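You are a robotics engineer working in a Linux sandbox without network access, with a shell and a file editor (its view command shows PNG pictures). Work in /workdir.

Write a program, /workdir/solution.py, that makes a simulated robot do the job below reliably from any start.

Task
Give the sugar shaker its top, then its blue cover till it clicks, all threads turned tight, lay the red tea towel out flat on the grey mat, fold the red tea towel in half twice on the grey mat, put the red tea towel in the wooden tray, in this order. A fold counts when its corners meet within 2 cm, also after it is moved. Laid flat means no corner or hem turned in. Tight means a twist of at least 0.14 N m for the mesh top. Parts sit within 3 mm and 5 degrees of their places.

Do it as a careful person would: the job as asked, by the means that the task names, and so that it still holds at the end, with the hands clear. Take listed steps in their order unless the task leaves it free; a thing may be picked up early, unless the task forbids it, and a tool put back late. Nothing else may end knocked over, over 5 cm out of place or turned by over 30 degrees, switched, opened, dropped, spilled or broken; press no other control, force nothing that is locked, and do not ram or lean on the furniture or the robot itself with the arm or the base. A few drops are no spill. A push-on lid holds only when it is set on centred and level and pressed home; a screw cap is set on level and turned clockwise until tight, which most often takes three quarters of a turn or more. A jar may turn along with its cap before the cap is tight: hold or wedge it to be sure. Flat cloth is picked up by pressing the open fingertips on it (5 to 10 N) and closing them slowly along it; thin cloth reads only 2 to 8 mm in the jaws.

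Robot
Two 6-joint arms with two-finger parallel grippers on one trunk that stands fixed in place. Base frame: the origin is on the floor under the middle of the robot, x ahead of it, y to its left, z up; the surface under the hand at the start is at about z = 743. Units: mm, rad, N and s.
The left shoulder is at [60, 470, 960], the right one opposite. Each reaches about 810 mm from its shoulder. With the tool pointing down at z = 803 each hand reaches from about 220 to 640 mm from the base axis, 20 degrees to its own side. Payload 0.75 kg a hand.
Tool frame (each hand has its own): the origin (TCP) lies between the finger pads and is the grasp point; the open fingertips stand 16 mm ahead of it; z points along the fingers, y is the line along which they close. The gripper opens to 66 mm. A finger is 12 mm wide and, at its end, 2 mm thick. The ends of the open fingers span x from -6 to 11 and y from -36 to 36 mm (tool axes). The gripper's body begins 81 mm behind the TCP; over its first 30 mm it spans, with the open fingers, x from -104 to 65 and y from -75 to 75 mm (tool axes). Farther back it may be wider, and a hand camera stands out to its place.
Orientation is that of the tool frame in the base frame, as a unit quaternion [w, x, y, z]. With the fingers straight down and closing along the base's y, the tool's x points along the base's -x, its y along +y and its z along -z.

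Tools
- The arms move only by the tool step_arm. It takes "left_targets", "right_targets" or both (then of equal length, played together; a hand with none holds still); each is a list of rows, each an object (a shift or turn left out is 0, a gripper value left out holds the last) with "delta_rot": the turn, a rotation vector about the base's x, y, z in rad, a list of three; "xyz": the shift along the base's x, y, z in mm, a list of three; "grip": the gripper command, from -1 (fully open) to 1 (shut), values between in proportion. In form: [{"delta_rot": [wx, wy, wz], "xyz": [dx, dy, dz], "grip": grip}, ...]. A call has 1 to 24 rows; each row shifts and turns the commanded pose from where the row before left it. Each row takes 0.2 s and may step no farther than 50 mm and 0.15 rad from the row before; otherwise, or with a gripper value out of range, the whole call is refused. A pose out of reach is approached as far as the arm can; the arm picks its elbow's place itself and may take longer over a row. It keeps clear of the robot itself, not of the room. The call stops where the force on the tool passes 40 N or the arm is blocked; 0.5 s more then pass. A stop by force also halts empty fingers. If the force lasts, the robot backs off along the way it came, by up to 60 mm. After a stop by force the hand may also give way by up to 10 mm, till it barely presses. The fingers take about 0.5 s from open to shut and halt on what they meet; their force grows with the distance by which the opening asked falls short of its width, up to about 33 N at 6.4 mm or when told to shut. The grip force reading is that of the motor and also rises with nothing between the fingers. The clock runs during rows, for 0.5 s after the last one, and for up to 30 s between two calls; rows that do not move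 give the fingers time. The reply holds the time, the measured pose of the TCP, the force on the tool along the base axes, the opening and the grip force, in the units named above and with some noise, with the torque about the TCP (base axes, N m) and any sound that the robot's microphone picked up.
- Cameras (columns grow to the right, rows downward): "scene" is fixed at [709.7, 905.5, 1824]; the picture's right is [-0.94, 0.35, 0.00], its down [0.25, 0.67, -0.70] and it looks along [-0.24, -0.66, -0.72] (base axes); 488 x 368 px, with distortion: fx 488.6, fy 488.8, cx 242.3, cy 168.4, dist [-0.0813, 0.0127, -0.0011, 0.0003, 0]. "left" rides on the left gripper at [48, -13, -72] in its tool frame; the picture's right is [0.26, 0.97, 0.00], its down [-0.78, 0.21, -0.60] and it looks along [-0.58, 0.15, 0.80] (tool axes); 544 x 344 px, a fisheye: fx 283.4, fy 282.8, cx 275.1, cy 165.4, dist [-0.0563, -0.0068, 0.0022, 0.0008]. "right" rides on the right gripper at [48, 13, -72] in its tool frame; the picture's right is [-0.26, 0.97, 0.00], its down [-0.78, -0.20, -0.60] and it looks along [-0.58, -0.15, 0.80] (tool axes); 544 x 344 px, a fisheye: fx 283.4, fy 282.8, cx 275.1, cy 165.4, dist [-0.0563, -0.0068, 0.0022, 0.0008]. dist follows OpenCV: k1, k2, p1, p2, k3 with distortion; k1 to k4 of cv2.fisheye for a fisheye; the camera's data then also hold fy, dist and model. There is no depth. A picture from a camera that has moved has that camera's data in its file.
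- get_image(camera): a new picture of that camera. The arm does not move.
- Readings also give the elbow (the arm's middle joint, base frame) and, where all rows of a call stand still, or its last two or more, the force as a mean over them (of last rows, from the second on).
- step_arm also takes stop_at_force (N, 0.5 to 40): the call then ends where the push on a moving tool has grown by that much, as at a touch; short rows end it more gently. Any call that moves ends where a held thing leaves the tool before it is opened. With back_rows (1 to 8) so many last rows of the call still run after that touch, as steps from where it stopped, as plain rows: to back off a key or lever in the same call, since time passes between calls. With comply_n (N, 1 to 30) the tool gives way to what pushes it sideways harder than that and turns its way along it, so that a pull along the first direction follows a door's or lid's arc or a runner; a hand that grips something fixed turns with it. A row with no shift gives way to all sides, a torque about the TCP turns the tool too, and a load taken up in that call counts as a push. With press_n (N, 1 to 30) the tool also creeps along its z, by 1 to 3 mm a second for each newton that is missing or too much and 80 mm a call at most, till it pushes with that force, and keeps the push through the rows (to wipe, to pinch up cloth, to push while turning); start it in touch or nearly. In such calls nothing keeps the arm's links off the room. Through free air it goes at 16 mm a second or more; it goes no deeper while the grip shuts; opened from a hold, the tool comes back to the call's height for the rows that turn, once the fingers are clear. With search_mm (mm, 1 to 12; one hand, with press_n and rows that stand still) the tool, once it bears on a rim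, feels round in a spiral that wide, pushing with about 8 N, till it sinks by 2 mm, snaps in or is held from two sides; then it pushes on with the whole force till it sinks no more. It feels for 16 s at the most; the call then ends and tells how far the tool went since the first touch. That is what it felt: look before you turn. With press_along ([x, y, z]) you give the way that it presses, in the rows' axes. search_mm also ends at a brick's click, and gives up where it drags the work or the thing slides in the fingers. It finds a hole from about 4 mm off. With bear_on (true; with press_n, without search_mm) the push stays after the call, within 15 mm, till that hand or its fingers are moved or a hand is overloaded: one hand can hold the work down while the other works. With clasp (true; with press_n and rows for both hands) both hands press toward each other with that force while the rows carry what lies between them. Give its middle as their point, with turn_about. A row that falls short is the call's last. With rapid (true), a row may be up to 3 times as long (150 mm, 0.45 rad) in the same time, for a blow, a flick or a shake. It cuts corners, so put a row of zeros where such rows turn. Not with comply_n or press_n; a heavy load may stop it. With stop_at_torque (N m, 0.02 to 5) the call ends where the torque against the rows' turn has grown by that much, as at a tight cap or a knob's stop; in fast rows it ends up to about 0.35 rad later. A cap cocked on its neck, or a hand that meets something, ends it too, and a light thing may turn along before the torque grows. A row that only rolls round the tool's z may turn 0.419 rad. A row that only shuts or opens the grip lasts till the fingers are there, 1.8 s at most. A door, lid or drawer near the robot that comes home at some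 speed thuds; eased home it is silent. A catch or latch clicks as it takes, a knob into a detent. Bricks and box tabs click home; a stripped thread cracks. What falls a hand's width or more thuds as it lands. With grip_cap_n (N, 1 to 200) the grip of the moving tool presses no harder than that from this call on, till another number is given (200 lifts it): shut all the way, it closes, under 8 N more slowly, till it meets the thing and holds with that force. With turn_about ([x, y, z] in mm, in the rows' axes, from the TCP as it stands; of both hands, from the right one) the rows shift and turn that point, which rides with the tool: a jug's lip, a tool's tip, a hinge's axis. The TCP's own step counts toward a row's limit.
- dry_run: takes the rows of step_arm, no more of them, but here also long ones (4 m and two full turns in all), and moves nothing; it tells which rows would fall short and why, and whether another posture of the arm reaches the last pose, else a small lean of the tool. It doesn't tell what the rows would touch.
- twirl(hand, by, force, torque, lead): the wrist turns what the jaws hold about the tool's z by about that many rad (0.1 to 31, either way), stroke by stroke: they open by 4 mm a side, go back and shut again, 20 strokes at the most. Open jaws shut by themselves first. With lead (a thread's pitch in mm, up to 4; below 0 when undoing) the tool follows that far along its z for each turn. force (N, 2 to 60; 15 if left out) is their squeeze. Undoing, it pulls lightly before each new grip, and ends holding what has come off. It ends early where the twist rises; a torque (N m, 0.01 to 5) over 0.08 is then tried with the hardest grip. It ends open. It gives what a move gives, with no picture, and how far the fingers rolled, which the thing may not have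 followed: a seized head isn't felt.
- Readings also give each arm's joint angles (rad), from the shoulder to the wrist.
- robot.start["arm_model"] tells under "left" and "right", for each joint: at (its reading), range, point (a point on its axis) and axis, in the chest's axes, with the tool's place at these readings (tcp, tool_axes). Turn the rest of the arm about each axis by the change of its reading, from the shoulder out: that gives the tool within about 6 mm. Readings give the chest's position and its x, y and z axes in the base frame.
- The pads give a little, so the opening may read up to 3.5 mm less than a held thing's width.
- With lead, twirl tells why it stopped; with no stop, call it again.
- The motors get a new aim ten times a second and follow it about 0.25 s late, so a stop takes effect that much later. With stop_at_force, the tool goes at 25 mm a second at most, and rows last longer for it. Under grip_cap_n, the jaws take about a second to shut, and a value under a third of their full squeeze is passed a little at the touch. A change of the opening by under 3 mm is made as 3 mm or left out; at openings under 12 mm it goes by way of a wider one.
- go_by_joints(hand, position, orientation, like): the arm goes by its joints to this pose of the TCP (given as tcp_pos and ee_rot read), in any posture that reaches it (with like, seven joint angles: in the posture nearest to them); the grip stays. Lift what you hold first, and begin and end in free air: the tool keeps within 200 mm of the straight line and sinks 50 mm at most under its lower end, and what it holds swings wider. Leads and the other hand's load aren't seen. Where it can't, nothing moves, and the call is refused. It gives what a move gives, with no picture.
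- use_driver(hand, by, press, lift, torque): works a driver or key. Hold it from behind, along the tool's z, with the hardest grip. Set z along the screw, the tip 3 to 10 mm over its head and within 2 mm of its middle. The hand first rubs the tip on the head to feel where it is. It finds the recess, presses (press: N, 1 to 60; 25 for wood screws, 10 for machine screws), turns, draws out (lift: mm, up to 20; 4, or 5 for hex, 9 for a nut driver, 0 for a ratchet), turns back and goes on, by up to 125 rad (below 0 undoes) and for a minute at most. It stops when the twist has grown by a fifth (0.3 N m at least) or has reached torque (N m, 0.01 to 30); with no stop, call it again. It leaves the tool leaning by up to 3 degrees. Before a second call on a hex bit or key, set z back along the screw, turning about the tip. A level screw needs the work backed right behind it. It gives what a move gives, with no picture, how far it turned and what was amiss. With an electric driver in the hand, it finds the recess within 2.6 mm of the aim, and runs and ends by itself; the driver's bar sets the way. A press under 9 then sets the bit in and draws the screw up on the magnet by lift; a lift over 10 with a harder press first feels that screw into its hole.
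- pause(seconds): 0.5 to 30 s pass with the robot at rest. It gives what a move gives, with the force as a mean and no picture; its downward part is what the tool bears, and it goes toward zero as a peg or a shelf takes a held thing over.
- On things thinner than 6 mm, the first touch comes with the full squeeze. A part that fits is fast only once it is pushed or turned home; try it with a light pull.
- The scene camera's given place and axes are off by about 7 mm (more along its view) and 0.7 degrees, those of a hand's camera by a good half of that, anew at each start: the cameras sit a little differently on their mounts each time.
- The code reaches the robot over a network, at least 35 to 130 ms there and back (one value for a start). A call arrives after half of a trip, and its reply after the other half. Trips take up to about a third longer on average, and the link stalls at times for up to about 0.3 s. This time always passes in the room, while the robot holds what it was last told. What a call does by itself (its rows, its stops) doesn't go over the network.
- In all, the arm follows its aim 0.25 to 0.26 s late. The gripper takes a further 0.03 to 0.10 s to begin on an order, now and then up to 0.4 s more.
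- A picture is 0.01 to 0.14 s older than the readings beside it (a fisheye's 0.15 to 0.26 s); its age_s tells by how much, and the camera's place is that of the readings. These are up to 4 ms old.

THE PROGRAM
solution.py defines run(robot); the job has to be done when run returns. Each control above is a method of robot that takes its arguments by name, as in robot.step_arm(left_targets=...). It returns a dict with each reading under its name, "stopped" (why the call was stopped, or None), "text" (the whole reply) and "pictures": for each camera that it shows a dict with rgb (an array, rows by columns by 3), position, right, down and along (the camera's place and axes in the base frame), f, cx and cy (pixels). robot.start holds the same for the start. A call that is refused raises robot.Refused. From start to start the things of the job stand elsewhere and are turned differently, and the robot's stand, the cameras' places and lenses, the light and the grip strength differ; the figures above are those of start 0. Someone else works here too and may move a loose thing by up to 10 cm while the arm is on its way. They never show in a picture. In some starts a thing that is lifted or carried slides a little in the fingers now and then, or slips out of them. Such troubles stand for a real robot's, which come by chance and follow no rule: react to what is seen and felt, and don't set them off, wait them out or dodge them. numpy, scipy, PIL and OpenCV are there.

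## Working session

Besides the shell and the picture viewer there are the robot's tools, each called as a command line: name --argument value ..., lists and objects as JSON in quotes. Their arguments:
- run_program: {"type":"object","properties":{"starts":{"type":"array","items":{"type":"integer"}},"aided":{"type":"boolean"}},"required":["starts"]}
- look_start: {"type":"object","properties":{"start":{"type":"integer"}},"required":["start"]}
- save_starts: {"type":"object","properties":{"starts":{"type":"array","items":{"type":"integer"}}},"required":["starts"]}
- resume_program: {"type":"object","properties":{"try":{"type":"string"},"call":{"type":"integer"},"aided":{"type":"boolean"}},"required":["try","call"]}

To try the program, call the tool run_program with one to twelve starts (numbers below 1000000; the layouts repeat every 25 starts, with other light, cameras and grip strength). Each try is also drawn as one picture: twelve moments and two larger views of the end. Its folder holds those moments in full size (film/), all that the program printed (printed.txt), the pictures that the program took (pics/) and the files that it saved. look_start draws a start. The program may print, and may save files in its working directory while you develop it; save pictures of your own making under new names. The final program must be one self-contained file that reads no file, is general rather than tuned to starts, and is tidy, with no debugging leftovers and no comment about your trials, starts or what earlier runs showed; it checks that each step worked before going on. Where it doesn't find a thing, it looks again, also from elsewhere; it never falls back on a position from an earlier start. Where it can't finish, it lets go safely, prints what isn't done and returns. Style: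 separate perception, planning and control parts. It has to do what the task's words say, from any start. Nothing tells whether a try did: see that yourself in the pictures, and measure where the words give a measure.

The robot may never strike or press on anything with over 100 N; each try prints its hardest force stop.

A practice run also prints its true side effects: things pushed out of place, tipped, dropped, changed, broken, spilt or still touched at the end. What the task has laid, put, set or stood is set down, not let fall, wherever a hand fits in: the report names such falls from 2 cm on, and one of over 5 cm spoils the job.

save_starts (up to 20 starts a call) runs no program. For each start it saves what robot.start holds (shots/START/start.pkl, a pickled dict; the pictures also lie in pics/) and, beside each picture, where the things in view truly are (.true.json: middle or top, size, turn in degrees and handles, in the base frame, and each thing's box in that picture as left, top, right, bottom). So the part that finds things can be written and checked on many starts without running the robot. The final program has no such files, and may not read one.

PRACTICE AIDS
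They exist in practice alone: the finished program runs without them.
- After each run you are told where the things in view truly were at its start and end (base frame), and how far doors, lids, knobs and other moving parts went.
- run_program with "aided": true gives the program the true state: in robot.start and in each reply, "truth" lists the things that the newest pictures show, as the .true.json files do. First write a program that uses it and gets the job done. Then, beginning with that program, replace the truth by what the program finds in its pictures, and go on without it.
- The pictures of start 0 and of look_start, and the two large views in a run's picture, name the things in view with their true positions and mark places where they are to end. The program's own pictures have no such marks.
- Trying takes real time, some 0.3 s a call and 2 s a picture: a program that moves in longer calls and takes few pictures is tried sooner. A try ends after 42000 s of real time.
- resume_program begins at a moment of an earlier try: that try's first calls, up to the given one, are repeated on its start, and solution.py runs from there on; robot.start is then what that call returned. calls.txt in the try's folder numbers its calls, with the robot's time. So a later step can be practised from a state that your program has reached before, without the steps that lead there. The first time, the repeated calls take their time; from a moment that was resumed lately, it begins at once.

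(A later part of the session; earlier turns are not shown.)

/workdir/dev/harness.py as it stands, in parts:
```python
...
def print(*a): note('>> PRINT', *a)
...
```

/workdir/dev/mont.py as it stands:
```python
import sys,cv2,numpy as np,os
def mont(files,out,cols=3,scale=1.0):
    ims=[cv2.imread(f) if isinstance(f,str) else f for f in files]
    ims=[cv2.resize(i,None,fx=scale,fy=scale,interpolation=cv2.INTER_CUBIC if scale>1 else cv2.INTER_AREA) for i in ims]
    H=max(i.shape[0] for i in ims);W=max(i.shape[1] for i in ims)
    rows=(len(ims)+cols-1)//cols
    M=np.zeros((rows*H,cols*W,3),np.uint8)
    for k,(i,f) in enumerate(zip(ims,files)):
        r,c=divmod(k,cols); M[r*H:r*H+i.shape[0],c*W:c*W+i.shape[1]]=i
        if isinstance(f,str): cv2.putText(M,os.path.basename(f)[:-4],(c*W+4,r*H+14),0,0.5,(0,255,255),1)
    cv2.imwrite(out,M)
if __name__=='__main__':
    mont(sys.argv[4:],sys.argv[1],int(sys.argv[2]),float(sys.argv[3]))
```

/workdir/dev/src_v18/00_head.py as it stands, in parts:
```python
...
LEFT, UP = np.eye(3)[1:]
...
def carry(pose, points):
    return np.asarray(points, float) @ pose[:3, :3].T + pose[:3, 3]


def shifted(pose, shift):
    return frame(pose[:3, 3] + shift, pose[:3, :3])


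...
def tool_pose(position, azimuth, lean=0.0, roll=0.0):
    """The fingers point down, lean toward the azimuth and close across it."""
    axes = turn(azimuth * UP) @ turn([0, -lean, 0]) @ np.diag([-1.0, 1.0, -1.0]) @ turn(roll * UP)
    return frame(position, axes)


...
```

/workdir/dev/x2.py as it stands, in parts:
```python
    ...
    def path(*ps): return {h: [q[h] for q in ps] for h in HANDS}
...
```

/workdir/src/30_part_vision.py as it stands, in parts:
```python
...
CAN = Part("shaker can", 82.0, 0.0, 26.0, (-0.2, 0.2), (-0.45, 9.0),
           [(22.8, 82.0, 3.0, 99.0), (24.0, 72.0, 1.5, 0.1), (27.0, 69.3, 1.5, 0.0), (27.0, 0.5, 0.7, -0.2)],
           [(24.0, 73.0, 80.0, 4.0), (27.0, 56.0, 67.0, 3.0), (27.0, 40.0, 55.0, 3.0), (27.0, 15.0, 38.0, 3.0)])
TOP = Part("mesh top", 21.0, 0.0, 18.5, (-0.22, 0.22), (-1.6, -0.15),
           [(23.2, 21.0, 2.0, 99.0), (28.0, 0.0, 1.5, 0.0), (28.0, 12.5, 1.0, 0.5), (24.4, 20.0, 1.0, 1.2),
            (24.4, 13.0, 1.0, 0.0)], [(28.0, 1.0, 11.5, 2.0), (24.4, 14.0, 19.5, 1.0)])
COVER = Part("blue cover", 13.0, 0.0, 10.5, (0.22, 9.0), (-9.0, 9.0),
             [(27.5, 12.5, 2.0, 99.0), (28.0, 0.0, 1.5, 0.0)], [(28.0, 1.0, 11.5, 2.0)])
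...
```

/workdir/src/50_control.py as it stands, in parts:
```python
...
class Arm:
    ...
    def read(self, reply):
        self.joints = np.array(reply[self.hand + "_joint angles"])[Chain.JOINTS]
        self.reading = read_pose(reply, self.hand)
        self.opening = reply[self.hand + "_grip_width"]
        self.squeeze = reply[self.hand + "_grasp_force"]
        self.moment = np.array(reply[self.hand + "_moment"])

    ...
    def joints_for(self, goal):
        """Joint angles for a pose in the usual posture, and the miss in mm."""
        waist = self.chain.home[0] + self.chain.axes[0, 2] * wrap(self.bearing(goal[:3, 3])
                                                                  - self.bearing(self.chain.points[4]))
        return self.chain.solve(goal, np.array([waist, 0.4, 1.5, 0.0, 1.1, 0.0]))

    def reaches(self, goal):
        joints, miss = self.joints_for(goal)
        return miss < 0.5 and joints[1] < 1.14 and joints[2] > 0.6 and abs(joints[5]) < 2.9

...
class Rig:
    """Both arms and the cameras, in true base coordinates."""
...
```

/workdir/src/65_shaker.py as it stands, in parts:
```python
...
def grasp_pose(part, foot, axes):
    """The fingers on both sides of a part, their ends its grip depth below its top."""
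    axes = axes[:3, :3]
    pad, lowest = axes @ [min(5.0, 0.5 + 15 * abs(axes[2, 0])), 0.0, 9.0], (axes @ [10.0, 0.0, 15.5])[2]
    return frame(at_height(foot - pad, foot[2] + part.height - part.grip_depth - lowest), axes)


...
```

```bash
cd /workdir; python3 - <<'E'
import sys,glob,pickle
exec(''.join(open(f).read() for f in sorted(glob.glob('src/[0-8]*.py'))))
np.set_printoptions(precision=2,suppress=True,linewidth=200)
d=pickle.load(open('runs/132_start1016/cal.pkl','rb'))
class R: pass
r=R(); r.start=d['start']; rig=Rig(r); rig.calibration.mat=d['mat']
arm=rig.arms['right']; print(d['start']['arm_model']['right']['range'], d['start']['arm_model']['right']['at'])
for part in (CAN,TOP,COVER):
 for lean in np.arange(0.8,1.45,0.1):
    for dist in np.arange(640,820,2.):
        p=np.array([60+dist,-470,740.]); ax=tool_pose(np.zeros(3),0,lean)
        g=grasp_pose(part,p,ax)
        if all(arm.reaches(shifted(g,z*UP)) for z in (0,45)): a=(dist,arm.joints_for(g)[0])
        if arm.joints_for(g)[1]<0.5: b=(dist,arm.joints_for(g)[0])
    print(part.name,round(lean,2),a,b,'body',(carry(g,[65,0,-81])[2]-740).round())
E
cat dev/movestat.py; cd dev; python3 movestat.py | tail -40
```

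```text
[[-3.05433, 3.05433], [-1.81514, 1.22173], [0.0, 0.0], [0.03491, 3.10669], [-3.05433, 3.05433], [-1.8326, 2.19911], [-3.05433, 3.05433]] [-0.79203, 0.04189, 0.0, 1.61146, 0.00017, 1.52472, -0.79168]
shaker can 0.8 (np.float64(732.0), array([-0.  ,  1.13,  0.71,  0.  ,  0.5 , -0.  ])) (np.float64(742.0), array([-0.  ,  1.21,  0.56,  0.  ,  0.58, -0.  ])) body 84.0
shaker can 0.9 (np.float64(742.0), array([-0.  ,  1.13,  0.76,  0.  ,  0.35, -0.  ])) (np.float64(754.0), array([-0.  ,  1.22,  0.59,  0.  ,  0.43, -0.  ])) body 73.0
shaker can 1.0 (np.float64(748.0), array([-0.  ,  1.13,  0.82,  0.  ,  0.19, -0.  ])) (np.float64(762.0), array([-0.  ,  1.22,  0.65,  0.  ,  0.28, -0.  ])) body 62.0
shaker can 1.1 (np.float64(752.0), array([-0.  ,  1.14,  0.88, -0.  ,  0.03, -0.  ])) (np.float64(766.0), array([-0.  ,  1.21,  0.72,  0.  ,  0.11, -0.  ])) body 51.0
shaker can 1.2 (np.float64(750.0), array([-0.  ,  1.13,  0.96, -0.  , -0.15, -0.  ])) (np.float64(768.0), array([-0.  ,  1.22,  0.78, -0.  , -0.05,  0.  ])) body 40.0
shaker can 1.3 (np.float64(744.0), array([-0.  ,  1.13,  1.04, -0.  , -0.33, -0.  ])) (np.float64(764.0), array([-0.  ,  1.21,  0.86, -0.  , -0.24, -0.  ])) body 29.0
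shaker can 1.4 (np.float64(734.0), array([-0.  ,  1.14,  1.12, -0.  , -0.51, -0.  ])) (np.float64(758.0), array([-0.  ,  1.22,  0.93, -0.  , -0.41, -0.  ])) body 18.0
mesh top 0.8 (np.float64(712.0), array([-0.  ,  1.13,  0.9 ,  0.  ,  0.31, -0.  ])) (np.float64(728.0), array([-0.  ,  1.22,  0.72,  0.  ,  0.4 , -0.  ])) body 30.0
mesh top 0.9 (np.float64(718.0), array([-0.  ,  1.13,  0.95,  0.  ,  0.15, -0.  ])) (np.float64(736.0), array([-0.  ,  1.22,  0.78,  0.  ,  0.25, -0.  ])) body 19.0
mesh top 1.0 (np.float64(720.0), array([-0.  ,  1.13,  1.02, -0.  , -0.01,  0.  ])) (np.float64(740.0), array([-0.  ,  1.22,  0.84,  0.  ,  0.08, -0.  ])) body 8.0
mesh top 1.1 (np.float64(718.0), array([-0.  ,  1.13,  1.1 , -0.  , -0.19, -0.  ])) (np.float64(740.0), array([-0.  ,  1.22,  0.91, -0.  , -0.09, -0.  ])) body -3.0
mesh top 1.2 (np.float64(712.0), array([-0.  ,  1.14,  1.17, -0.  , -0.37, -0.  ])) (np.float64(736.0), array([-0.  ,  1.22,  0.99, -0.  , -0.26, -0.  ])) body -14.0
mesh top 1.3 (np.float64(698.0), array([-0.  ,  1.14,  1.27, -0.  , -0.56, -0.  ])) (np.float64(728.0), array([-0.  ,  1.22,  1.07, -0.  , -0.45, -0.  ])) body -25.0
mesh top 1.4 (np.float64(678.0), array([-0.  ,  1.14,  1.38, -0.  , -0.77, -0.  ])) (np.float64(712.0), array([-0.  ,  1.22,  1.17, -0.  , -0.65, -0.  ])) body -35.0
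blue cover 0.8 (np.float64(712.0), array([-0.  ,  1.13,  0.9 ,  0.  ,  0.31, -0.  ])) (np.float64(728.0), array([-0.  ,  1.22,  0.72,  0.  ,  0.4 , -0.  ])) body 30.0
blue cover 0.9 (np.float64(718.0), array([-0.  ,  1.13,  0.95,  0.  ,  0.15, -0.  ])) (np.float64(736.0), array([-0.  ,  1.22,  0.78,  0.  ,  0.25, -0.  ])) body 19.0
blue cover 1.0 (np.float64(720.0), array([-0.  ,  1.13,  1.02, -0.  , -0.01,  0.  ])) (np.float64(740.0), array([-0.  ,  1.22,  0.84,  0.  ,  0.08, -0.  ])) body 8.0
blue cover 1.1 (np.float64(718.0), array([-0.  ,  1.13,  1.1 , -0.  , -0.19, -0.  ])) (np.float64(740.0), array([-0.  ,  1.22,  0.91, -0.  , -0.09, -0.  ])) body -3.0
blue cover 1.2 (np.float64(712.0), array([-0.  ,  1.14,  1.17, -0.  , -0.37, -0.  ])) (np.float64(736.0), array([-0.  ,  1.22,  0.99, -0.  , -0.26, -0.  ])) body -14.0
blue cover 1.3 (np.float64(698.0), array([-0.  ,  1.14,  1.27, -0.  , -0.56, -0.  ])) (np.float64(728.0), array([-0.  ,  1.22,  1.07, -0.  , -0.45, -0.  ])) body -25.0
blue cover 1.4 (np.float64(678.0), array([-0.  ,  1.14,  1.38, -0.  , -0.77, -0.  ])) (np.float64(712.0), array([-0.  ,  1.22,  1.17, -0.  , -0.65, -0.  ])) body -35.0
import re,glob,numpy as np
seen=set(); n=0
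for f in sorted(glob.glob('/workdir/runs/*/log.txt')):
    st=f.split('start')[-1].split('/')[0]
    txt=open(f).read()
    if 'grip_part' not in txt or st in seen or ' can [' not in txt: continue
    seen.add(st); first={}; done=set(); gripped=0
    for l in txt.split('\n'):
        m=re.search(r'p\[([-\d.]+), ([-\d.]+), ([-\d.]+)\].* w(5\d\.\d)',l)
        if m:
            p=np.array([float(m[1]),float(m[2])])
            for k,v in first.items():
                if np.linalg.norm(v[:2]-p)<50: done.add(k)
        for k,c in re.findall(r'(can|top|cover) (\[[-\d, ]+\])',l):
            c=np.array(eval(c)); first.setdefault(k,c)
            if k not in done and np.linalg.norm(c-first[k])>15:
                done.add(k); sh=np.array([60,470*np.sign(c[1])])
                print(f.split('/')[3],l.split(']')[0],k,first[k],c,'by',int(np.linalg.norm(c-first[k])),'dist',int(np.linalg.norm(first[k][:2]-sh)),int(np.linalg.norm(c[:2]-sh)))
print(len(seen))
034_start3 [60 76s top [ 660 -480  750] [ 613 -550  750] by 84 dist 600 558
034_start7 [60 78s top [ 654 -431  750] [ 732 -492  750] by 99 dist 595 672
060_start101 [38 49s can [ 684 -273  781] [ 751 -273  781] by 67 dist 654 718
065_start163 [54 74s top [ 773 -417  750] [ 718 -350  750] by 86 dist 714 668
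065_start167 [34 48s can [ 686 -259  781] [ 670 -330  781] by 72 dist 660 625
065_start168 [34 46s can [ 714 -275  781] [ 727 -352  781] by 78 dist 682 677
076_start202 [60 86s top [ 632 -450  750] [ 612 -377  750] by 75 dist 572 559
076_start203 [38 53s can [ 628 -389  781] [ 718 -383  781] by 90 dist 573 663
076_start207 [54 79s top [ 654 -431  750] [ 656 -482  750] by 51 dist 595 596
076_start208 [64 93s top [ 610 -383  750] [ 612 -436  750] by 53 dist 556 553
076_start211 [38 50s can [ 625 -350  781] [ 652 -413  781] by 68 dist 577 594
076_start213 [35 47s can [ 654 -431  781] [ 669 -512  781] by 82 dist 595 610
086_start241 [34 48s can [ 717 -352  781] [ 737 -265  781] by 89 dist 667 707
086_start247 [34 47s can [ 729 -315  781] [ 738 -241  781] by 74 dist 686 715
123_start302 [34 47s can [ 715 -313  781] [ 696 -403  781] by 91 dist 673 639
123_start303 [257 410s cover [702 242 746] [679 329 746] by 89 dist 681 634
124_start308 [34 45s can [ 701 -293  781] [ 698 -375  781] by 82 dist 664 645
125_start350 [130 193s cover [725 241 746] [702 144 746] by 99 dist 703 720
125_start351 [38 52s can [ 684 -273  781] [ 722 -311  781] by 53 dist 654 680
125_start362 [145 219s cover [736 317 746] [804 362 746] by 81 dist 693 751
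132_start1014 [42 58s can [ 638 -397  781] [ 706 -372  781] by 72 dist 582 653
78
```

```bash
cd /workdir; python3 - <<'E'
import json,glob,numpy as np
P={}
for s in range(25):
    for f in glob.glob(f'shots/{s}/pics/*scene*.true.json'):
        T=json.load(open(f)); T=T if isinstance(T,list) else T.get('things',T)
        for t in T:
            if t['name'] in('shaker can','mesh top','blue cover'): P.setdefault(t['name'],[]).append(t['centre'][:2])
rng=np.random.default_rng(0)
for n,p in P.items():
    p=np.array(p); N=20000; q=p[rng.integers(len(p),size=N)]; a=rng.uniform(0,6.283,N); r=rng.uniform(50,100,N)
    q=q+r[:,None]*np.c_[np.cos(a),np.sin(a)]; q=q[q[:,0]<825]
    d=np.hypot(q[:,0]-60,abs(q[:,1])-470); d0=np.hypot(p[:,0]-60,abs(p[:,1])-470)
    print(n,len(p),d0.max().round(),[(k,(d>k).mean().round(3)) for k in (720,737,745,758,768,780)])
E
```

```text
shaker can 25 715.0 [(720, np.float64(0.129)), (737, np.float64(0.077)), (745, np.float64(0.054)), (758, np.float64(0.027)), (768, np.float64(0.015)), (780, np.float64(0.006))]
mesh top 25 714.0 [(720, np.float64(0.035)), (737, np.float64(0.019)), (745, np.float64(0.013)), (758, np.float64(0.007)), (768, np.float64(0.002)), (780, np.float64(0.0))]
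blue cover 25 703.0 [(720, np.float64(0.184)), (737, np.float64(0.13)), (745, np.float64(0.101)), (758, np.float64(0.057)), (768, np.float64(0.031)), (780, np.float64(0.012))]
```

```bash
cd /workdir/dev; cat > vend.py <<'E'
import sys,glob,cv2,os,re
from mont import mont
ims=[]
for run in sorted(glob.glob(f'/workdir/runs/{sys.argv[1]}_start*')):
    fs=sorted([(int(os.path.basename(f).split('_')[0]),f) for f in glob.glob(f'{run}/pics/*.png')])
    im=cv2.imread(fs[-int(sys.argv[2])][1]); t=run.split('start')[-1]
    cv2.putText(im,t,(4,18),0,0.7,(0,0,0),3); cv2.putText(im,t,(4,18),0,0.7,(0,255,255),1); ims.append(im)
mont(ims,'/workdir/view/a.png',3,0.85)
E
python3 vend.py 131 5
```

```text
(no output)
```

View /workdir/view/a.png

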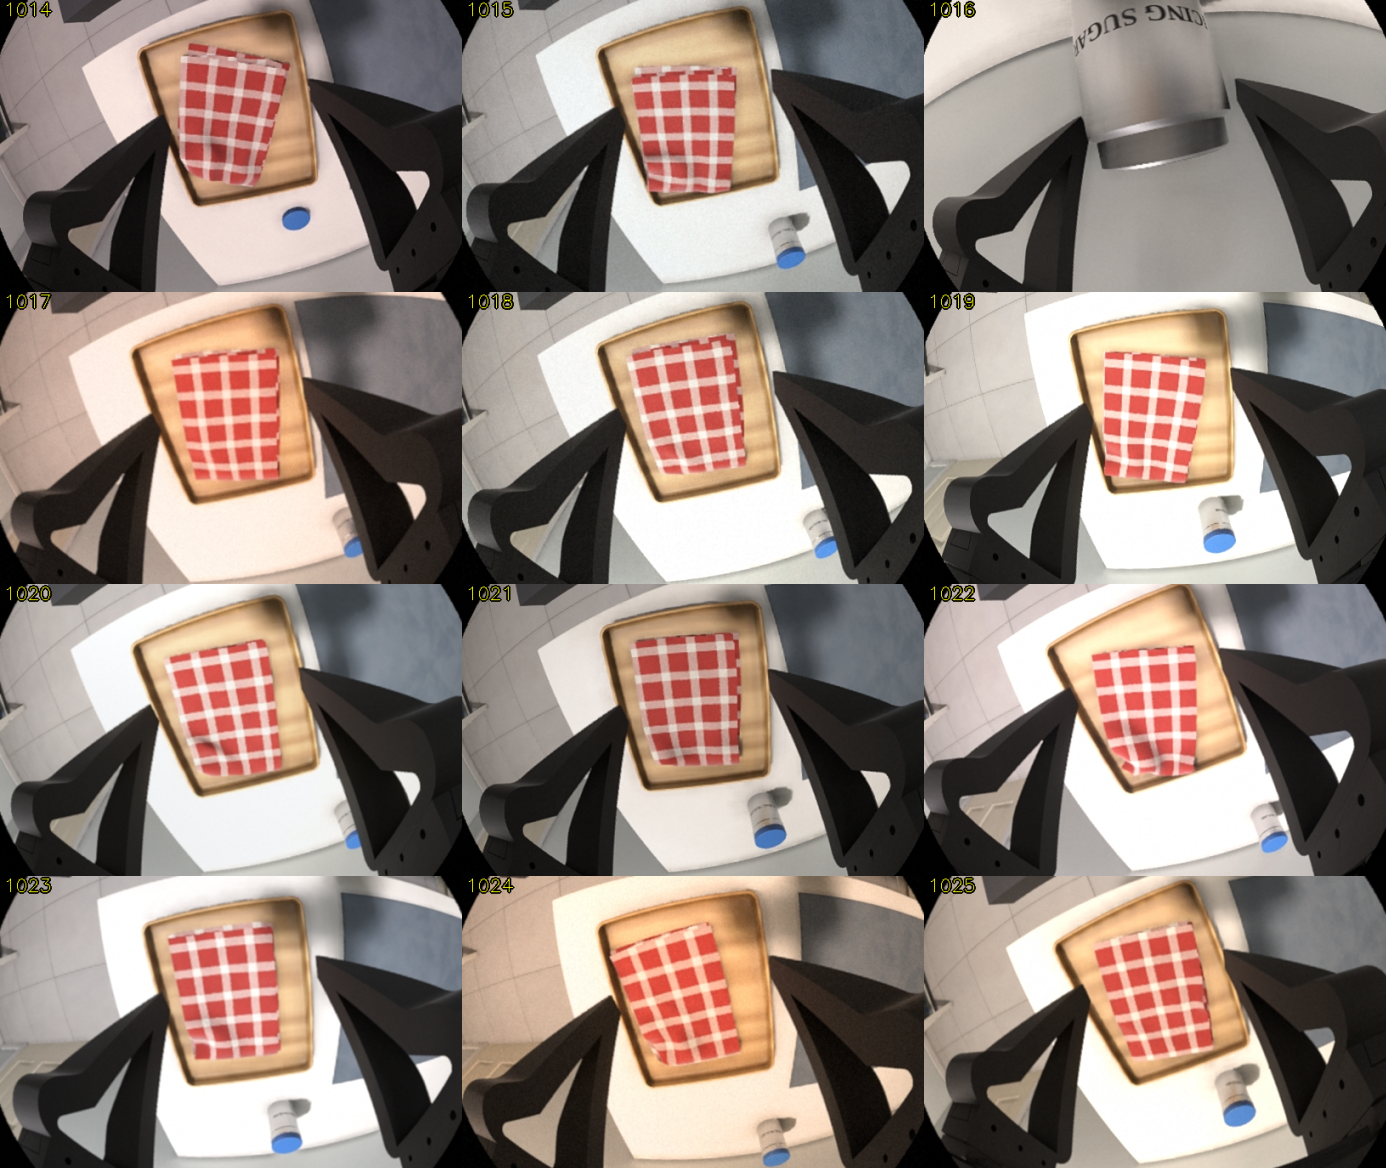

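```bash
cd /workdir && cat src/65_shaker.py
```

```text
# ======================================================================================
# Planning: finding and moving the shaker's parts
# ======================================================================================

def carrying_height(part):
    """Low, yet so high that a part that slips falls clear of the fingers and is not dragged over."""
    return max(30.0, part.grip_depth + 15) * UP


def foot_at(rig, part, point):
    """The place of the part's foot when it stands at this point of the table or the mat."""
    local = carry(inverse(mat_frame(rig.calibration.mat)), at_height(point, 0))
    return at_height(point, part.level + (MAT_Z if np.all(np.abs(local[:2]) < MAT_SIZE / 2 + 10) else TABLE_Z))


def work_place(rig):
    """A place on the mat that both hands reach from straight above."""
    return np.array([rig.calibration.mat[0] - MAT_SIZE[0] / 2 + 55, 0.0, MAT_Z])


def staging_place(rig, hand):
    mat = rig.calibration.mat
    return np.array([work_place(rig)[0] + 50, np.clip(SIDE[hand] * 150, mat[1] - 195, mat[1] + 195), MAT_Z])


def relay_place(rig):
    return work_place(rig) + [115.0, 0.0, 0.0]


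def upright(arm, point):
    return tool_pose(np.zeros(3), arm.bearing(point))


def search_targets(rig, parts, hints):
    """Where to look for a part: the hints, what the scene camera suggests, then the rest of the table."""
    yield from hints
    retire(rig, HANDS)
    scene, landmark = rig.look("scene"), TOP if parts[0] is CAN else parts[0]
    for pair in zip(*(spot_part([scene], part, TABLE_AREA)[:2] for part in (landmark, parts[0]))):
        yield from pair
    for x, y in itertools.product((660.0, 420.0), (-300.0, 300.0, -100.0, 100.0, -500.0, 500.0)):
        yield np.array([x, y, TABLE_Z])


def find_part(rig, parts, hints):
    """Looks for one of the parts; gives which it is and the place of its foot."""
    searched = []
    for target in search_targets(rig, parts, hints):
        if any(length((target - done)[:2]) < 90 for done in searched):
            continue
        for _ in range(2):
            hand = nearest_hand(rig, target)
            if rig.arms[hand].distance(target) > 830:
                break
            searched.append(target)
            retire(rig, [other(hand)])
            rise(rig, [hand], 890.0)
            cameras = [look_down(rig, {hand: target}, 270.0, swing)[0] for swing in (-0.25, 0.25)]
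            match = match_parts(cameras, parts, target, work_place(rig) if TOP in parts else None)
            if match is None:
                break
            part, target, sure = match
            if sure:
                return part, foot_at(rig, part, target)
    raise Failure(f"the {parts[0].name} was not found")


def measure_part(cameras, part, foot, spread=(4, 4, 1.5)):
    pose, score = fit_part(cameras, part, foot, spread)
    if score < GOOD_FIT:
        raise Failure(f"the {part.name} is not where it was")
    return pose


def grasp_pose(part, foot, axes):
    """The fingers on both sides of a part, their ends its grip depth below its top."""
    axes = axes[:3, :3]
    pad, lowest = axes @ [min(5.0, 0.5 + 15 * abs(axes[2, 0])), 0.0, 9.0], (axes @ [10.0, 0.0, 15.5])[2]
    return frame(at_height(foot - pad, foot[2] + part.height - part.grip_depth - lowest), axes)


def holds_part(arm):
    return 50.0 < arm.opening < 58.0


def seat_in_hand(rig, hand, part, seat):
    """The place of a held part's foot in the tool's frame, measured anew, and its tilt."""
    if not holds_part(rig.arms[hand]):
        raise Failure(f"the {part.name} slipped out of the fingers")
    camera, tool = rig.look(hand, hide_arms=False), rig.arms[hand].pose
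    pose = measure_part([camera], part, carry(tool, seat), (4, 4, 5, 0.04, 0.04))
    return carry(inverse(tool), pose[:3, 3]), np.arccos(pose[2, 2])


def close_on_part(rig, hand, part, foot, axes):
    """Centres the open fingers on the part between them and shuts them; gives its foot in the tool's frame."""
    arm = rig.arms[hand]
    foot = at_height(measure_part([rig.look(hand)], part, foot)[:3, 3], foot[2])
    if pose_gap(arm.pose, grasp_pose(part, foot, axes))[0] > 2.0:
        rig.settle({hand: grasp_pose(part, foot, axes)}, tolerance=2.0, speed=50.0)
    seat = carry(inverse(arm.pose), foot) * [1, 0, 1]
    rig.hold_still([hand], [SHUT, None])
    if not holds_part(arm):
        raise Failure(f"the fingers missed the {part.name}")
    return seat


def grip_part(rig, hand, part, foot, axes, roll=0.0):
    """Takes hold of a part after close looks; gives its foot in the tool's frame, and its shape as it lay."""
    back = -axes[:3, 2]
    clear = part.grip_depth / back[2]
    rig.move({hand: shifted(grasp_pose(part, foot, axes), (clear + 70) * back)}, grip=OPEN, speed=240.0)
    if roll:
        rig.roll(hand, roll)
        axes = axes[:3, :3] @ turn(roll * UP)
    rig.move({hand: shifted(grasp_pose(part, foot, axes), (clear + 14) * back)}, speed=120.0, rest=3)
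    camera = rig.look(hand)
    if part in (TOP, COVER) and lies_overturned(camera, part, foot):
        part = OVERTURNED[part.name]
    foot = at_height(measure_part([camera], part, foot)[:3, 3], foot[2])
    pose = grasp_pose(part, foot, axes)
    if rig.settle({hand: shifted(pose, (clear + 8) * back)}, speed=60.0) < 7:
        rig.move({hand: pose}, speed=60.0, rest=2)
    if pose_gap(rig.arms[hand].pose, pose)[0] > 7:
        raise Failure(f"the fingers did not get round the {part.name}")
    return close_on_part(rig, hand, part, foot, axes), part


def holding(axes, seat, foot):
    """The pose with these axes that brings a held part's foot to a place."""
    return frame(foot - axes[:3, :3] @ seat, axes[:3, :3])


def carry_part(rig, hand, part, route, **options):
    rig.move({hand: route}, **options)
    if not holds_part(rig.arms[hand]):
        raise Failure(f"the {part.name} slipped out of the fingers")
    rig.arms[hand].confirm(route)


def release_part(rig, hand, part):
    arm = rig.arms[hand]
    rig.hold_still([hand], [OPEN])
    back = -arm.pose[:3, 2]
    rig.move({hand: shifted(arm.pose, (part.grip_depth / max(back[2], 0.4) + 20) * back)}, speed=100.0, rest=2)


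def set_down(rig, hand, part, seat, foot):
    axes = rig.arms[hand].pose
    rig.move({hand: holding(axes, seat, foot + 8 * UP)}, speed=80.0, rest=1)
    rig.move({hand: holding(axes, seat, foot - 1.5 * UP)}, speed=40.0, rest=2)
    release_part(rig, hand, part)


def carrying_route(rig, arm, part, foot, goal):
    """Three places, round what lies beside the mat, with the tool's axes at the least lean that reaches them all."""
    near, far = sorted((foot, goal), key=lambda place: place[0])
    mat = rig.calibration.mat
    corner = np.array([min(far[0], mat[0] + 160), mat[1] + SIDE[arm.hand] * 205, max(near[2], far[2])])
    if (far[1] - corner[1]) * (near[1] - corner[1]) > 0:
        corner = (near + far) / 2
    for lean in np.arange(0.0, 1.0, 0.05):
        ends = [arm.bearing(near) + SIDE[arm.hand] * 0.7 * (lean > 0.5), arm.bearing(far)]
        route = [(place, tool_pose(np.zeros(3), azimuth, lean))
                 for place, azimuth in zip((near, corner, far), np.linspace(*ends, 3))]
        poses = [shifted(grasp_pose(part, *station), z * UP) for station in route for z in (0, 45)]
        if all(map(arm.reaches, poses)):
            break
    if max(arm.joints_for(pose)[1] for pose in poses) > 1:
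        raise Failure(f"the {part.name} is out of reach")
    return route if near is foot else route[::-1]


def move_part(rig, part, foot, goal):
    """Carries a part low over the table, or over the can if that is in the way; both hands may take a turn."""
    if foot[1] * goal[1] < 0 and min(abs(foot[1]), abs(goal[1])) > 25:
        relay = foot_at(rig, part, relay_place(rig))
        move_part(rig, part, foot, relay)
        foot = relay
    hand = nearest_hand(rig, max((foot, goal), key=lambda place: abs(place[1])))
    arm = rig.arms[hand]
    retire(rig, [other(hand)])
    rise(rig, [hand], 890.0)
    first, *route = carrying_route(rig, arm, part, foot, goal)
    passes_can = part in (TOP, COVER) and length(np.linspace(route[0][0], [foot, goal]) - work_place(rig)).min() < 75
    height = (COVER_ON_TOP.level + 25) * UP if passes_can else carrying_height(part)
    seat, part = grip_part(rig, hand, part, *first)
    carry_part(rig, hand, part, shifted(arm.pose, height), speed=100.0)
    carry_part(rig, hand, part, [holding(axes, seat, place + height) for place, axes in route], speed=150.0, rest=3)
    set_down(rig, hand, part, seat_in_hand(rig, hand, part, seat)[0], goal)


def turn_over(rig, hand, part, seat):
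    """Passes a part that is held upside down to the other hand, which stands it on the mat."""
    giver, taker = rig.arms[hand], rig.arms[other(hand)]
    carry_part(rig, hand, part, shifted(giver.pose, 160 * UP), speed=150.0)
    carry_part(rig, hand, part, giver.sweep(facing(hand, relay_place(rig) + 180 * UP, np.pi / 2)), speed=150.0, rest=2)
    axes = tool_pose(np.zeros(3), SIDE[hand] * np.pi / 2, np.pi / 2, SIDE[hand] * np.pi / 2)
    grip = holding(axes, seat, carry(giver.pose, seat - part.height * UP))
    far, near = (shifted(grip, -gap * axes[:3, 2]) for gap in (100.0, 45.0))
    rig.settle({taker.hand: taker.sweep(far) + [near]}, grip=OPEN)
    rig.move({taker.hand: grip}, speed=60.0, rest=1)
    rig.hold_still([taker.hand], [SHUT, None])
    keeper, idle = (taker, giver) if holds_part(taker) else (giver, taker)
    release_part(rig, idle.hand, part)
    rig.move({idle.hand: idle.sweep(rest_pose(idle.hand))})
    place = staging_place(rig, keeper.hand)
    above = holding(upright(keeper, place), seat, place + 160 * UP)
    carry_part(rig, keeper.hand, part, keeper.sweep(above), speed=150.0)
    set_down(rig, keeper.hand, part, seat, place)


def put_back(rig):
    """Lowers what a hand still holds onto whatever is under it, lets go and lifts the hands."""
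    for arm in sorted(rig.arms.values(), key=lambda arm: (holds_part(arm), -arm.pose[2, 2])):
        if holds_part(arm) and not holds_part(rig.arms[other(arm.hand)]):
            for _ in range(3):
                before = arm.position[2]
                rig.hold_still([arm.hand], [None] * 12, press_n=5.0, press_along=[0.0, 0.0, -1.0])
                if before - arm.position[2] < 4:
                    break
            rig.move({arm.hand: arm.pose})
        if arm.opening < FULL_OPENING - 3:
            rig.hold_still([arm.hand], [OPEN])
        if arm.position[2] < 890:
            rig.move({arm.hand: shifted(arm.pose, -60 * arm.pose[:3, 2])}, speed=100.0)
    rise(rig, HANDS, 900.0)


def stand_up(rig, cover, angle):
    """Stands the fallen shaker on the mat, or lays it there if the hand cannot get behind it; gives the place."""
    middle = cover - 38 * level_direction(angle)
    arm = rig.arms[nearest_hand(rig, middle)]
    hand, goal = arm.hand, staging_place(rig, arm.hand)
    start = tool_pose(middle, angle, -0.45)
    route = [tool_pose(goal + 53 * UP, arm.bearing(goal) - SIDE[hand] * swing, lean)
             for swing, lean in ((0.0, 0.0), (0.95, 0.2), (0.95, np.pi / 2 - 0.45))]
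    if not all(arm.reaches(shifted(start, shift)) for shift in (np.zeros(3), -75 * start[:3, 2])):
        azimuth = min(angle, angle + np.pi, key=lambda azimuth: abs(wrap(azimuth - arm.bearing(middle))))
        start = arm.leaned(middle - 8 * UP, tool_pose(middle, azimuth))
        route = [tip_pose(goal + 20 * UP, turn((arm.bearing(goal) + 0.6 - azimuth) * UP) @ start[:3, :3])]
    retire(rig, [other(hand)])
    rig.move({hand: [arm.leaned(middle + 110 * UP, axes) for axes in (upright(arm, middle), start)]}, grip=OPEN)
    rig.settle({hand: shifted(start, -55 * start[:3, 2])}, speed=100.0)
    rig.move({hand: start}, speed=60.0, rest=1)
    rig.hold_still([hand], [SHUT, None])
    for poses in (shifted(arm.pose, 45 * UP), [shifted(pose, 30 * UP) for pose in route], shifted(route[-1], 5 * UP)):
        carry_part(rig, hand, CAN, poses, speed=100.0)
    put_back(rig)
    return goal


def rescue_shaker(rig):
    """Lets go, and stands the covered shaker up again if it has fallen over near a hand."""
    put_back(rig)
    for target in [arm.position for arm in rig.arms.values() if abs(arm.position[1]) < 560]:
        for _ in range(5):
            cameras = look_twice(rig, nearest_hand(rig, target), target, 270.0)
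            fallen = None if match_parts(cameras, [COVER_ON_TOP], target) else spot_fallen_shaker(cameras)
            if fallen is None:
                break
            target = stand_up(rig, *fallen)


def persist(rig, step, tries, recover=put_back):
    """Runs a step, which is told how many tries have failed, until it works; an unusable picture fails it too."""
    for count in range(tries):
        try:
            return step(count)
        except (Failure, ValueError, cv2.error) as failure:
            print("Setback:", failure)
            with contextlib.suppress(Failure):
                recover(rig)
            if count == tries - 1:
                raise Failure(failure) from failure


def fetch_part(rig, parts, goal, hints=()):
    """Finds one of the parts and stands it at the goal; gives which it is, its foot and where it was found."""
    found, hints = [], list(hints)

    def step(count):
        if count:
            hints[:0] = [arm.position for arm in rig.arms.values() if abs(arm.position[1]) < 560] + found[-1:]
        part, foot = find_part(rig, parts, hints)
        found.append(foot)
        if length((foot - goal)[:2]) > 12:
            move_part(rig, part, foot, foot_at(rig, part, goal))
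            foot = foot_at(rig, part, goal)
        return part, foot, found[0]

    return persist(rig, step, 5, rescue_shaker if COVER_ON_TOP in parts else put_back)


# ======================================================================================
# Planning: assembling the shaker
# ======================================================================================

WOUND_BACK = -2.75
TIGHT_TORQUE = 0.3
SCREWING_LIFT = 48.0
DRIFT_PER_NEWTON = 0.38


def swung(arm, point):
    """The tool's axes after the whole arm has swung to a point, which leaves the wrist's roll as it is."""
    return turn((arm.bearing(point) - arm.bearing(arm.position)) * UP) @ arm.pose[:3, :3]


def return_part(rig, hand, part, seat, foot):
    """Takes a part that is held over the shaker back to where it stood."""
    arm = rig.arms[hand]
    if holds_part(arm):
        high = MAT_Z + COVER_ON_TOP.level + 40
        places = at_height(carry(arm.pose, seat), high), at_height(foot, high), foot + carrying_height(part)
        rig.move({hand: [holding(swung(arm, place), seat, place) for place in places]}, speed=150.0)


def set_on(rig, hand, part, foot, base, base_foot, roll=0.0):
    """Takes a part from straight above and sets it centred on the base part; gives its foot in the tool's frame."""
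    arm = rig.arms[hand]
    seat, shape = grip_part(rig, hand, part, foot, upright(arm, foot), roll)
    if shape is not part:
        turn_over(rig, hand, part, seat)
        raise Failure(f"the {part.name} lay upside down")
    axes, mouth = swung(arm, base_foot), base_foot + base.height * UP
    sideways = axes[:3, 1] * np.sign(axes[:3, 1] @ (foot - mouth))
    try:
        carry_part(rig, hand, part, holding(axes, seat, at_height(foot, mouth[2] + 30)), speed=150.0)
        cameras = []
        hull = [32 * level_direction(angle) + z * UP for angle in np.arange(0, 6.2, 0.4) for z in (-3, part.height + 3)]
        for side in (1, -1):
            carry_part(rig, hand, part, holding(axes, seat, mouth + 35 * UP + 68 * side * sideways - 8 * axes[:3, 0]),
                       speed=150.0, rest=3)
            cameras.append(rig.look(hand))
            cameras[-1].mask(carry(arm.pose, seat) + hull)
        mouth = measure_part(cameras, base, base_foot, (8, 8, 1.5))[:3, 3] + base.height * UP
        carry_part(rig, hand, part, holding(axes, seat, mouth + 25 * UP), speed=120.0, rest=3)
        seat, tilt = seat_in_hand(rig, hand, part, seat)
        if tilt > 0.14 or length(seat[:2]) > 5:
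            raise Failure(f"the {part.name} slid in the fingers")
    except Failure:
        return_part(rig, hand, part, seat, foot)
        raise
    rig.settle({hand: holding(axes, seat, mouth + 8 * UP)}, tolerance=1.0, speed=60.0)
    rig.move({hand: holding(axes, seat, mouth - 4 * UP)}, speed=30.0)
    return seat


def steady_can(rig, helper, axis):
    """Takes the lifted can from the side; gives the poses by which the hand can leave again."""
    grip = frame(at_height(axis, MAT_Z + SCREWING_LIFT + 36), facing(helper, np.zeros(3), 1.5)[:3, :3])
    grip = shifted(grip, -4 * grip[:3, 2])
    ready = shifted(grip, -85 * grip[:3, 2])
    away = shifted(ready, [0, SIDE[helper] * 60, 110])
    rig.move({helper: [away, ready]}, grip=OPEN, speed=240.0)
    rig.settle({helper: shifted(grip, -50 * grip[:3, 2])}, tolerance=2.0, speed=100.0)
    rig.move({helper: grip}, speed=80.0)
    rig.hold_still([helper], [SHUT, None])
    return [ready, away]


def screwing_stroke(rig, hand, seat):
    """Takes a new hold of the top and turns it; gives its foot in the tool's frame and whether it is tight."""
    arm = rig.arms[hand]
    foot, place = carry(arm.pose, seat), arm.position
    rig.hold_still([hand], [OPEN])
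    rig.roll(hand, WOUND_BACK - arm.joints[5])
    rig.move({hand: frame(place, arm.pose[:3, :3])}, speed=50.0, rest=2)
    foot = measure_part([rig.look(hand, hide_arms=False)], TOP, foot, (3, 3, 5, 0.04, 0.04))[:3, 3]
    axes = upright(arm, foot)[:3, :3] @ turn(WOUND_BACK * UP)
    rig.settle({hand: grasp_pose(TOP, foot, axes)}, tolerance=2.0, speed=50.0)
    seat = carry(inverse(arm.pose), foot) * [1, 0, 1]
    rig.hold_still([hand], [SHUT, None])
    if not holds_part(arm):
        raise Failure("the fingers missed the mesh top")
    rig.roll(hand, -2 * WOUND_BACK, 0.15, stop_at_torque=TIGHT_TORQUE / 2)
    for _ in range(40):
        if arm.moment[2] > TIGHT_TORQUE or arm.joints[5] > -WOUND_BACK - 0.1:
            break
        rig.roll(hand, 0.03)
    return seat, arm.moment[2] > TIGHT_TORQUE


def screw_on_top(rig, base, foot, hints):
    """Starts the top on the standing can, lifts both, and turns it tight while the other hand holds the can."""
    hand, helper = "right", "left"
    arm, staging = rig.arms[hand], staging_place(rig, hand)
    if base is CAN:
        seat = set_on(rig, hand, TOP, fetch_part(rig, [TOP], staging, hints)[1], CAN, foot, WOUND_BACK)
    else:
        retire(rig, [helper])
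        seat = grip_part(rig, hand, TOP, foot, upright(arm, foot), WOUND_BACK)[0]
    rig.hold_still([hand], [None] * 3, press_n=6.0)
    rig.roll(hand, -2 * WOUND_BACK, 0.25, press_n=6.0)
    carry_part(rig, hand, TOP, shifted(arm.pose, SCREWING_LIFT * UP), speed=80.0, rest=2)
    way_out = steady_can(rig, helper, carry(arm.pose, seat))
    caught, tight = holds_part(rig.arms[helper]), False
    for _ in range(3 * caught):
        seat, tight = screwing_stroke(rig, hand, seat)
        if tight:
            break
    rig.hold_still([helper], [OPEN])
    rig.move({helper: way_out})
    if not caught:
        return_part(rig, hand, TOP, seat, staging)
    if not tight:
        raise Failure("the mesh top did not screw tight")
    foot = foot_at(rig, TOP_ON_CAN, foot)
    set_down(rig, hand, TOP, seat_in_hand(rig, hand, TOP, seat)[0], foot)
    pose = measure_part([rig.look(hand)], TOP, foot, (4, 4, 5, 0.04, 0.04))
    if pose[2, 3] > foot[2] + 4.5:
        raise Failure("the mesh top does not sit down on the can")
    return foot_at(rig, TOP_ON_CAN, pose[:3, 3])


def press_till_click(rig, hand, foot):
    """Presses the cover's middle with two fingertips, harder and harder, till it is heard to click."""
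    arm, face = rig.arms[hand], foot + COVER.height * UP
    axes, outward = upright(arm, face), level_direction(arm.bearing(face))
    rig.settle({hand: tip_pose(face + 12 * UP, axes)}, grip=grip_for(30.0), speed=80.0)
    rig.move({hand: tip_pose(face - UP, axes)}, speed=40.0)
    for force in (10.0, 15.0, 20.0, 25.0, 30.0):
        rows = [{"xyz": (-DRIFT_PER_NEWTON * 5.0 / 2 * outward).tolist()}] * 2 + [{"xyz": [0.0, 0.0, 0.0]}] * 3
        rig.send({hand: rows}, press_n=force)
        if rig.clicked:
            break
    rig.move({hand: arm.pose})
    rig.move({hand: shifted(arm.pose, 25 * UP)}, speed=80.0)
    rig.hold_still([hand], [OPEN])


def click_on_cover(rig, base, foot, hints):
    hand = "left"
    arm = rig.arms[hand]
    if base is TOP_ON_CAN:
        cover = fetch_part(rig, [COVER], staging_place(rig, hand), hints)[1]
        rig.clicked = False
        seat = set_on(rig, hand, COVER, cover, TOP, foot)
    else:
        retire(rig, [other(hand)])
        rig.clicked = False
        seat = grip_part(rig, hand, COVER_ON_TOP, foot, upright(arm, foot), 1.2)[0]
    rig.hold_still([hand], [None] * 4, press_n=8.0)
    foot = foot_at(rig, COVER_ON_TOP, carry(arm.pose, seat))
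    rig.move({hand: arm.pose})
    release_part(rig, hand, COVER)
    if not rig.clicked:
        foot = measure_part([rig.look(hand)], COVER, foot + UP, (4, 4, 5, 0.04, 0.04))[:3, 3]
        press_till_click(rig, hand, foot)
    if not rig.clicked:
        raise Failure("the blue cover did not click")


def assemble_shaker(rig):
    """Assembles the shaker on the mat and stands it where its can was found."""
    place = work_place(rig)
    _, can, home = fetch_part(rig, [CAN], place)

    def shaker(parts, foot, count):
        """Its uppermost part and that part's foot; after a setback it is looked for and brought back."""
        return fetch_part(rig, parts, place, [place])[:2] if count else (parts[0], foot)

    def staged(count):
        """Where a setback may have left a loose part."""
        return [staging_place(rig, hand) for hand in HANDS] if count else []

    def add_top(count):
        return screw_on_top(rig, *shaker([CAN, TOP_ON_CAN], can, count), staged(count)[::-1] + [home])

    def add_cover(count):
        click_on_cover(rig, *shaker([TOP_ON_CAN, COVER_ON_TOP], top, count), staged(count))

    try:
        top = persist(rig, add_top, 8)
        persist(rig, add_cover, 8)
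    finally:
        fetch_part(rig, [COVER_ON_TOP, TOP_ON_CAN, CAN], home, [place])
```

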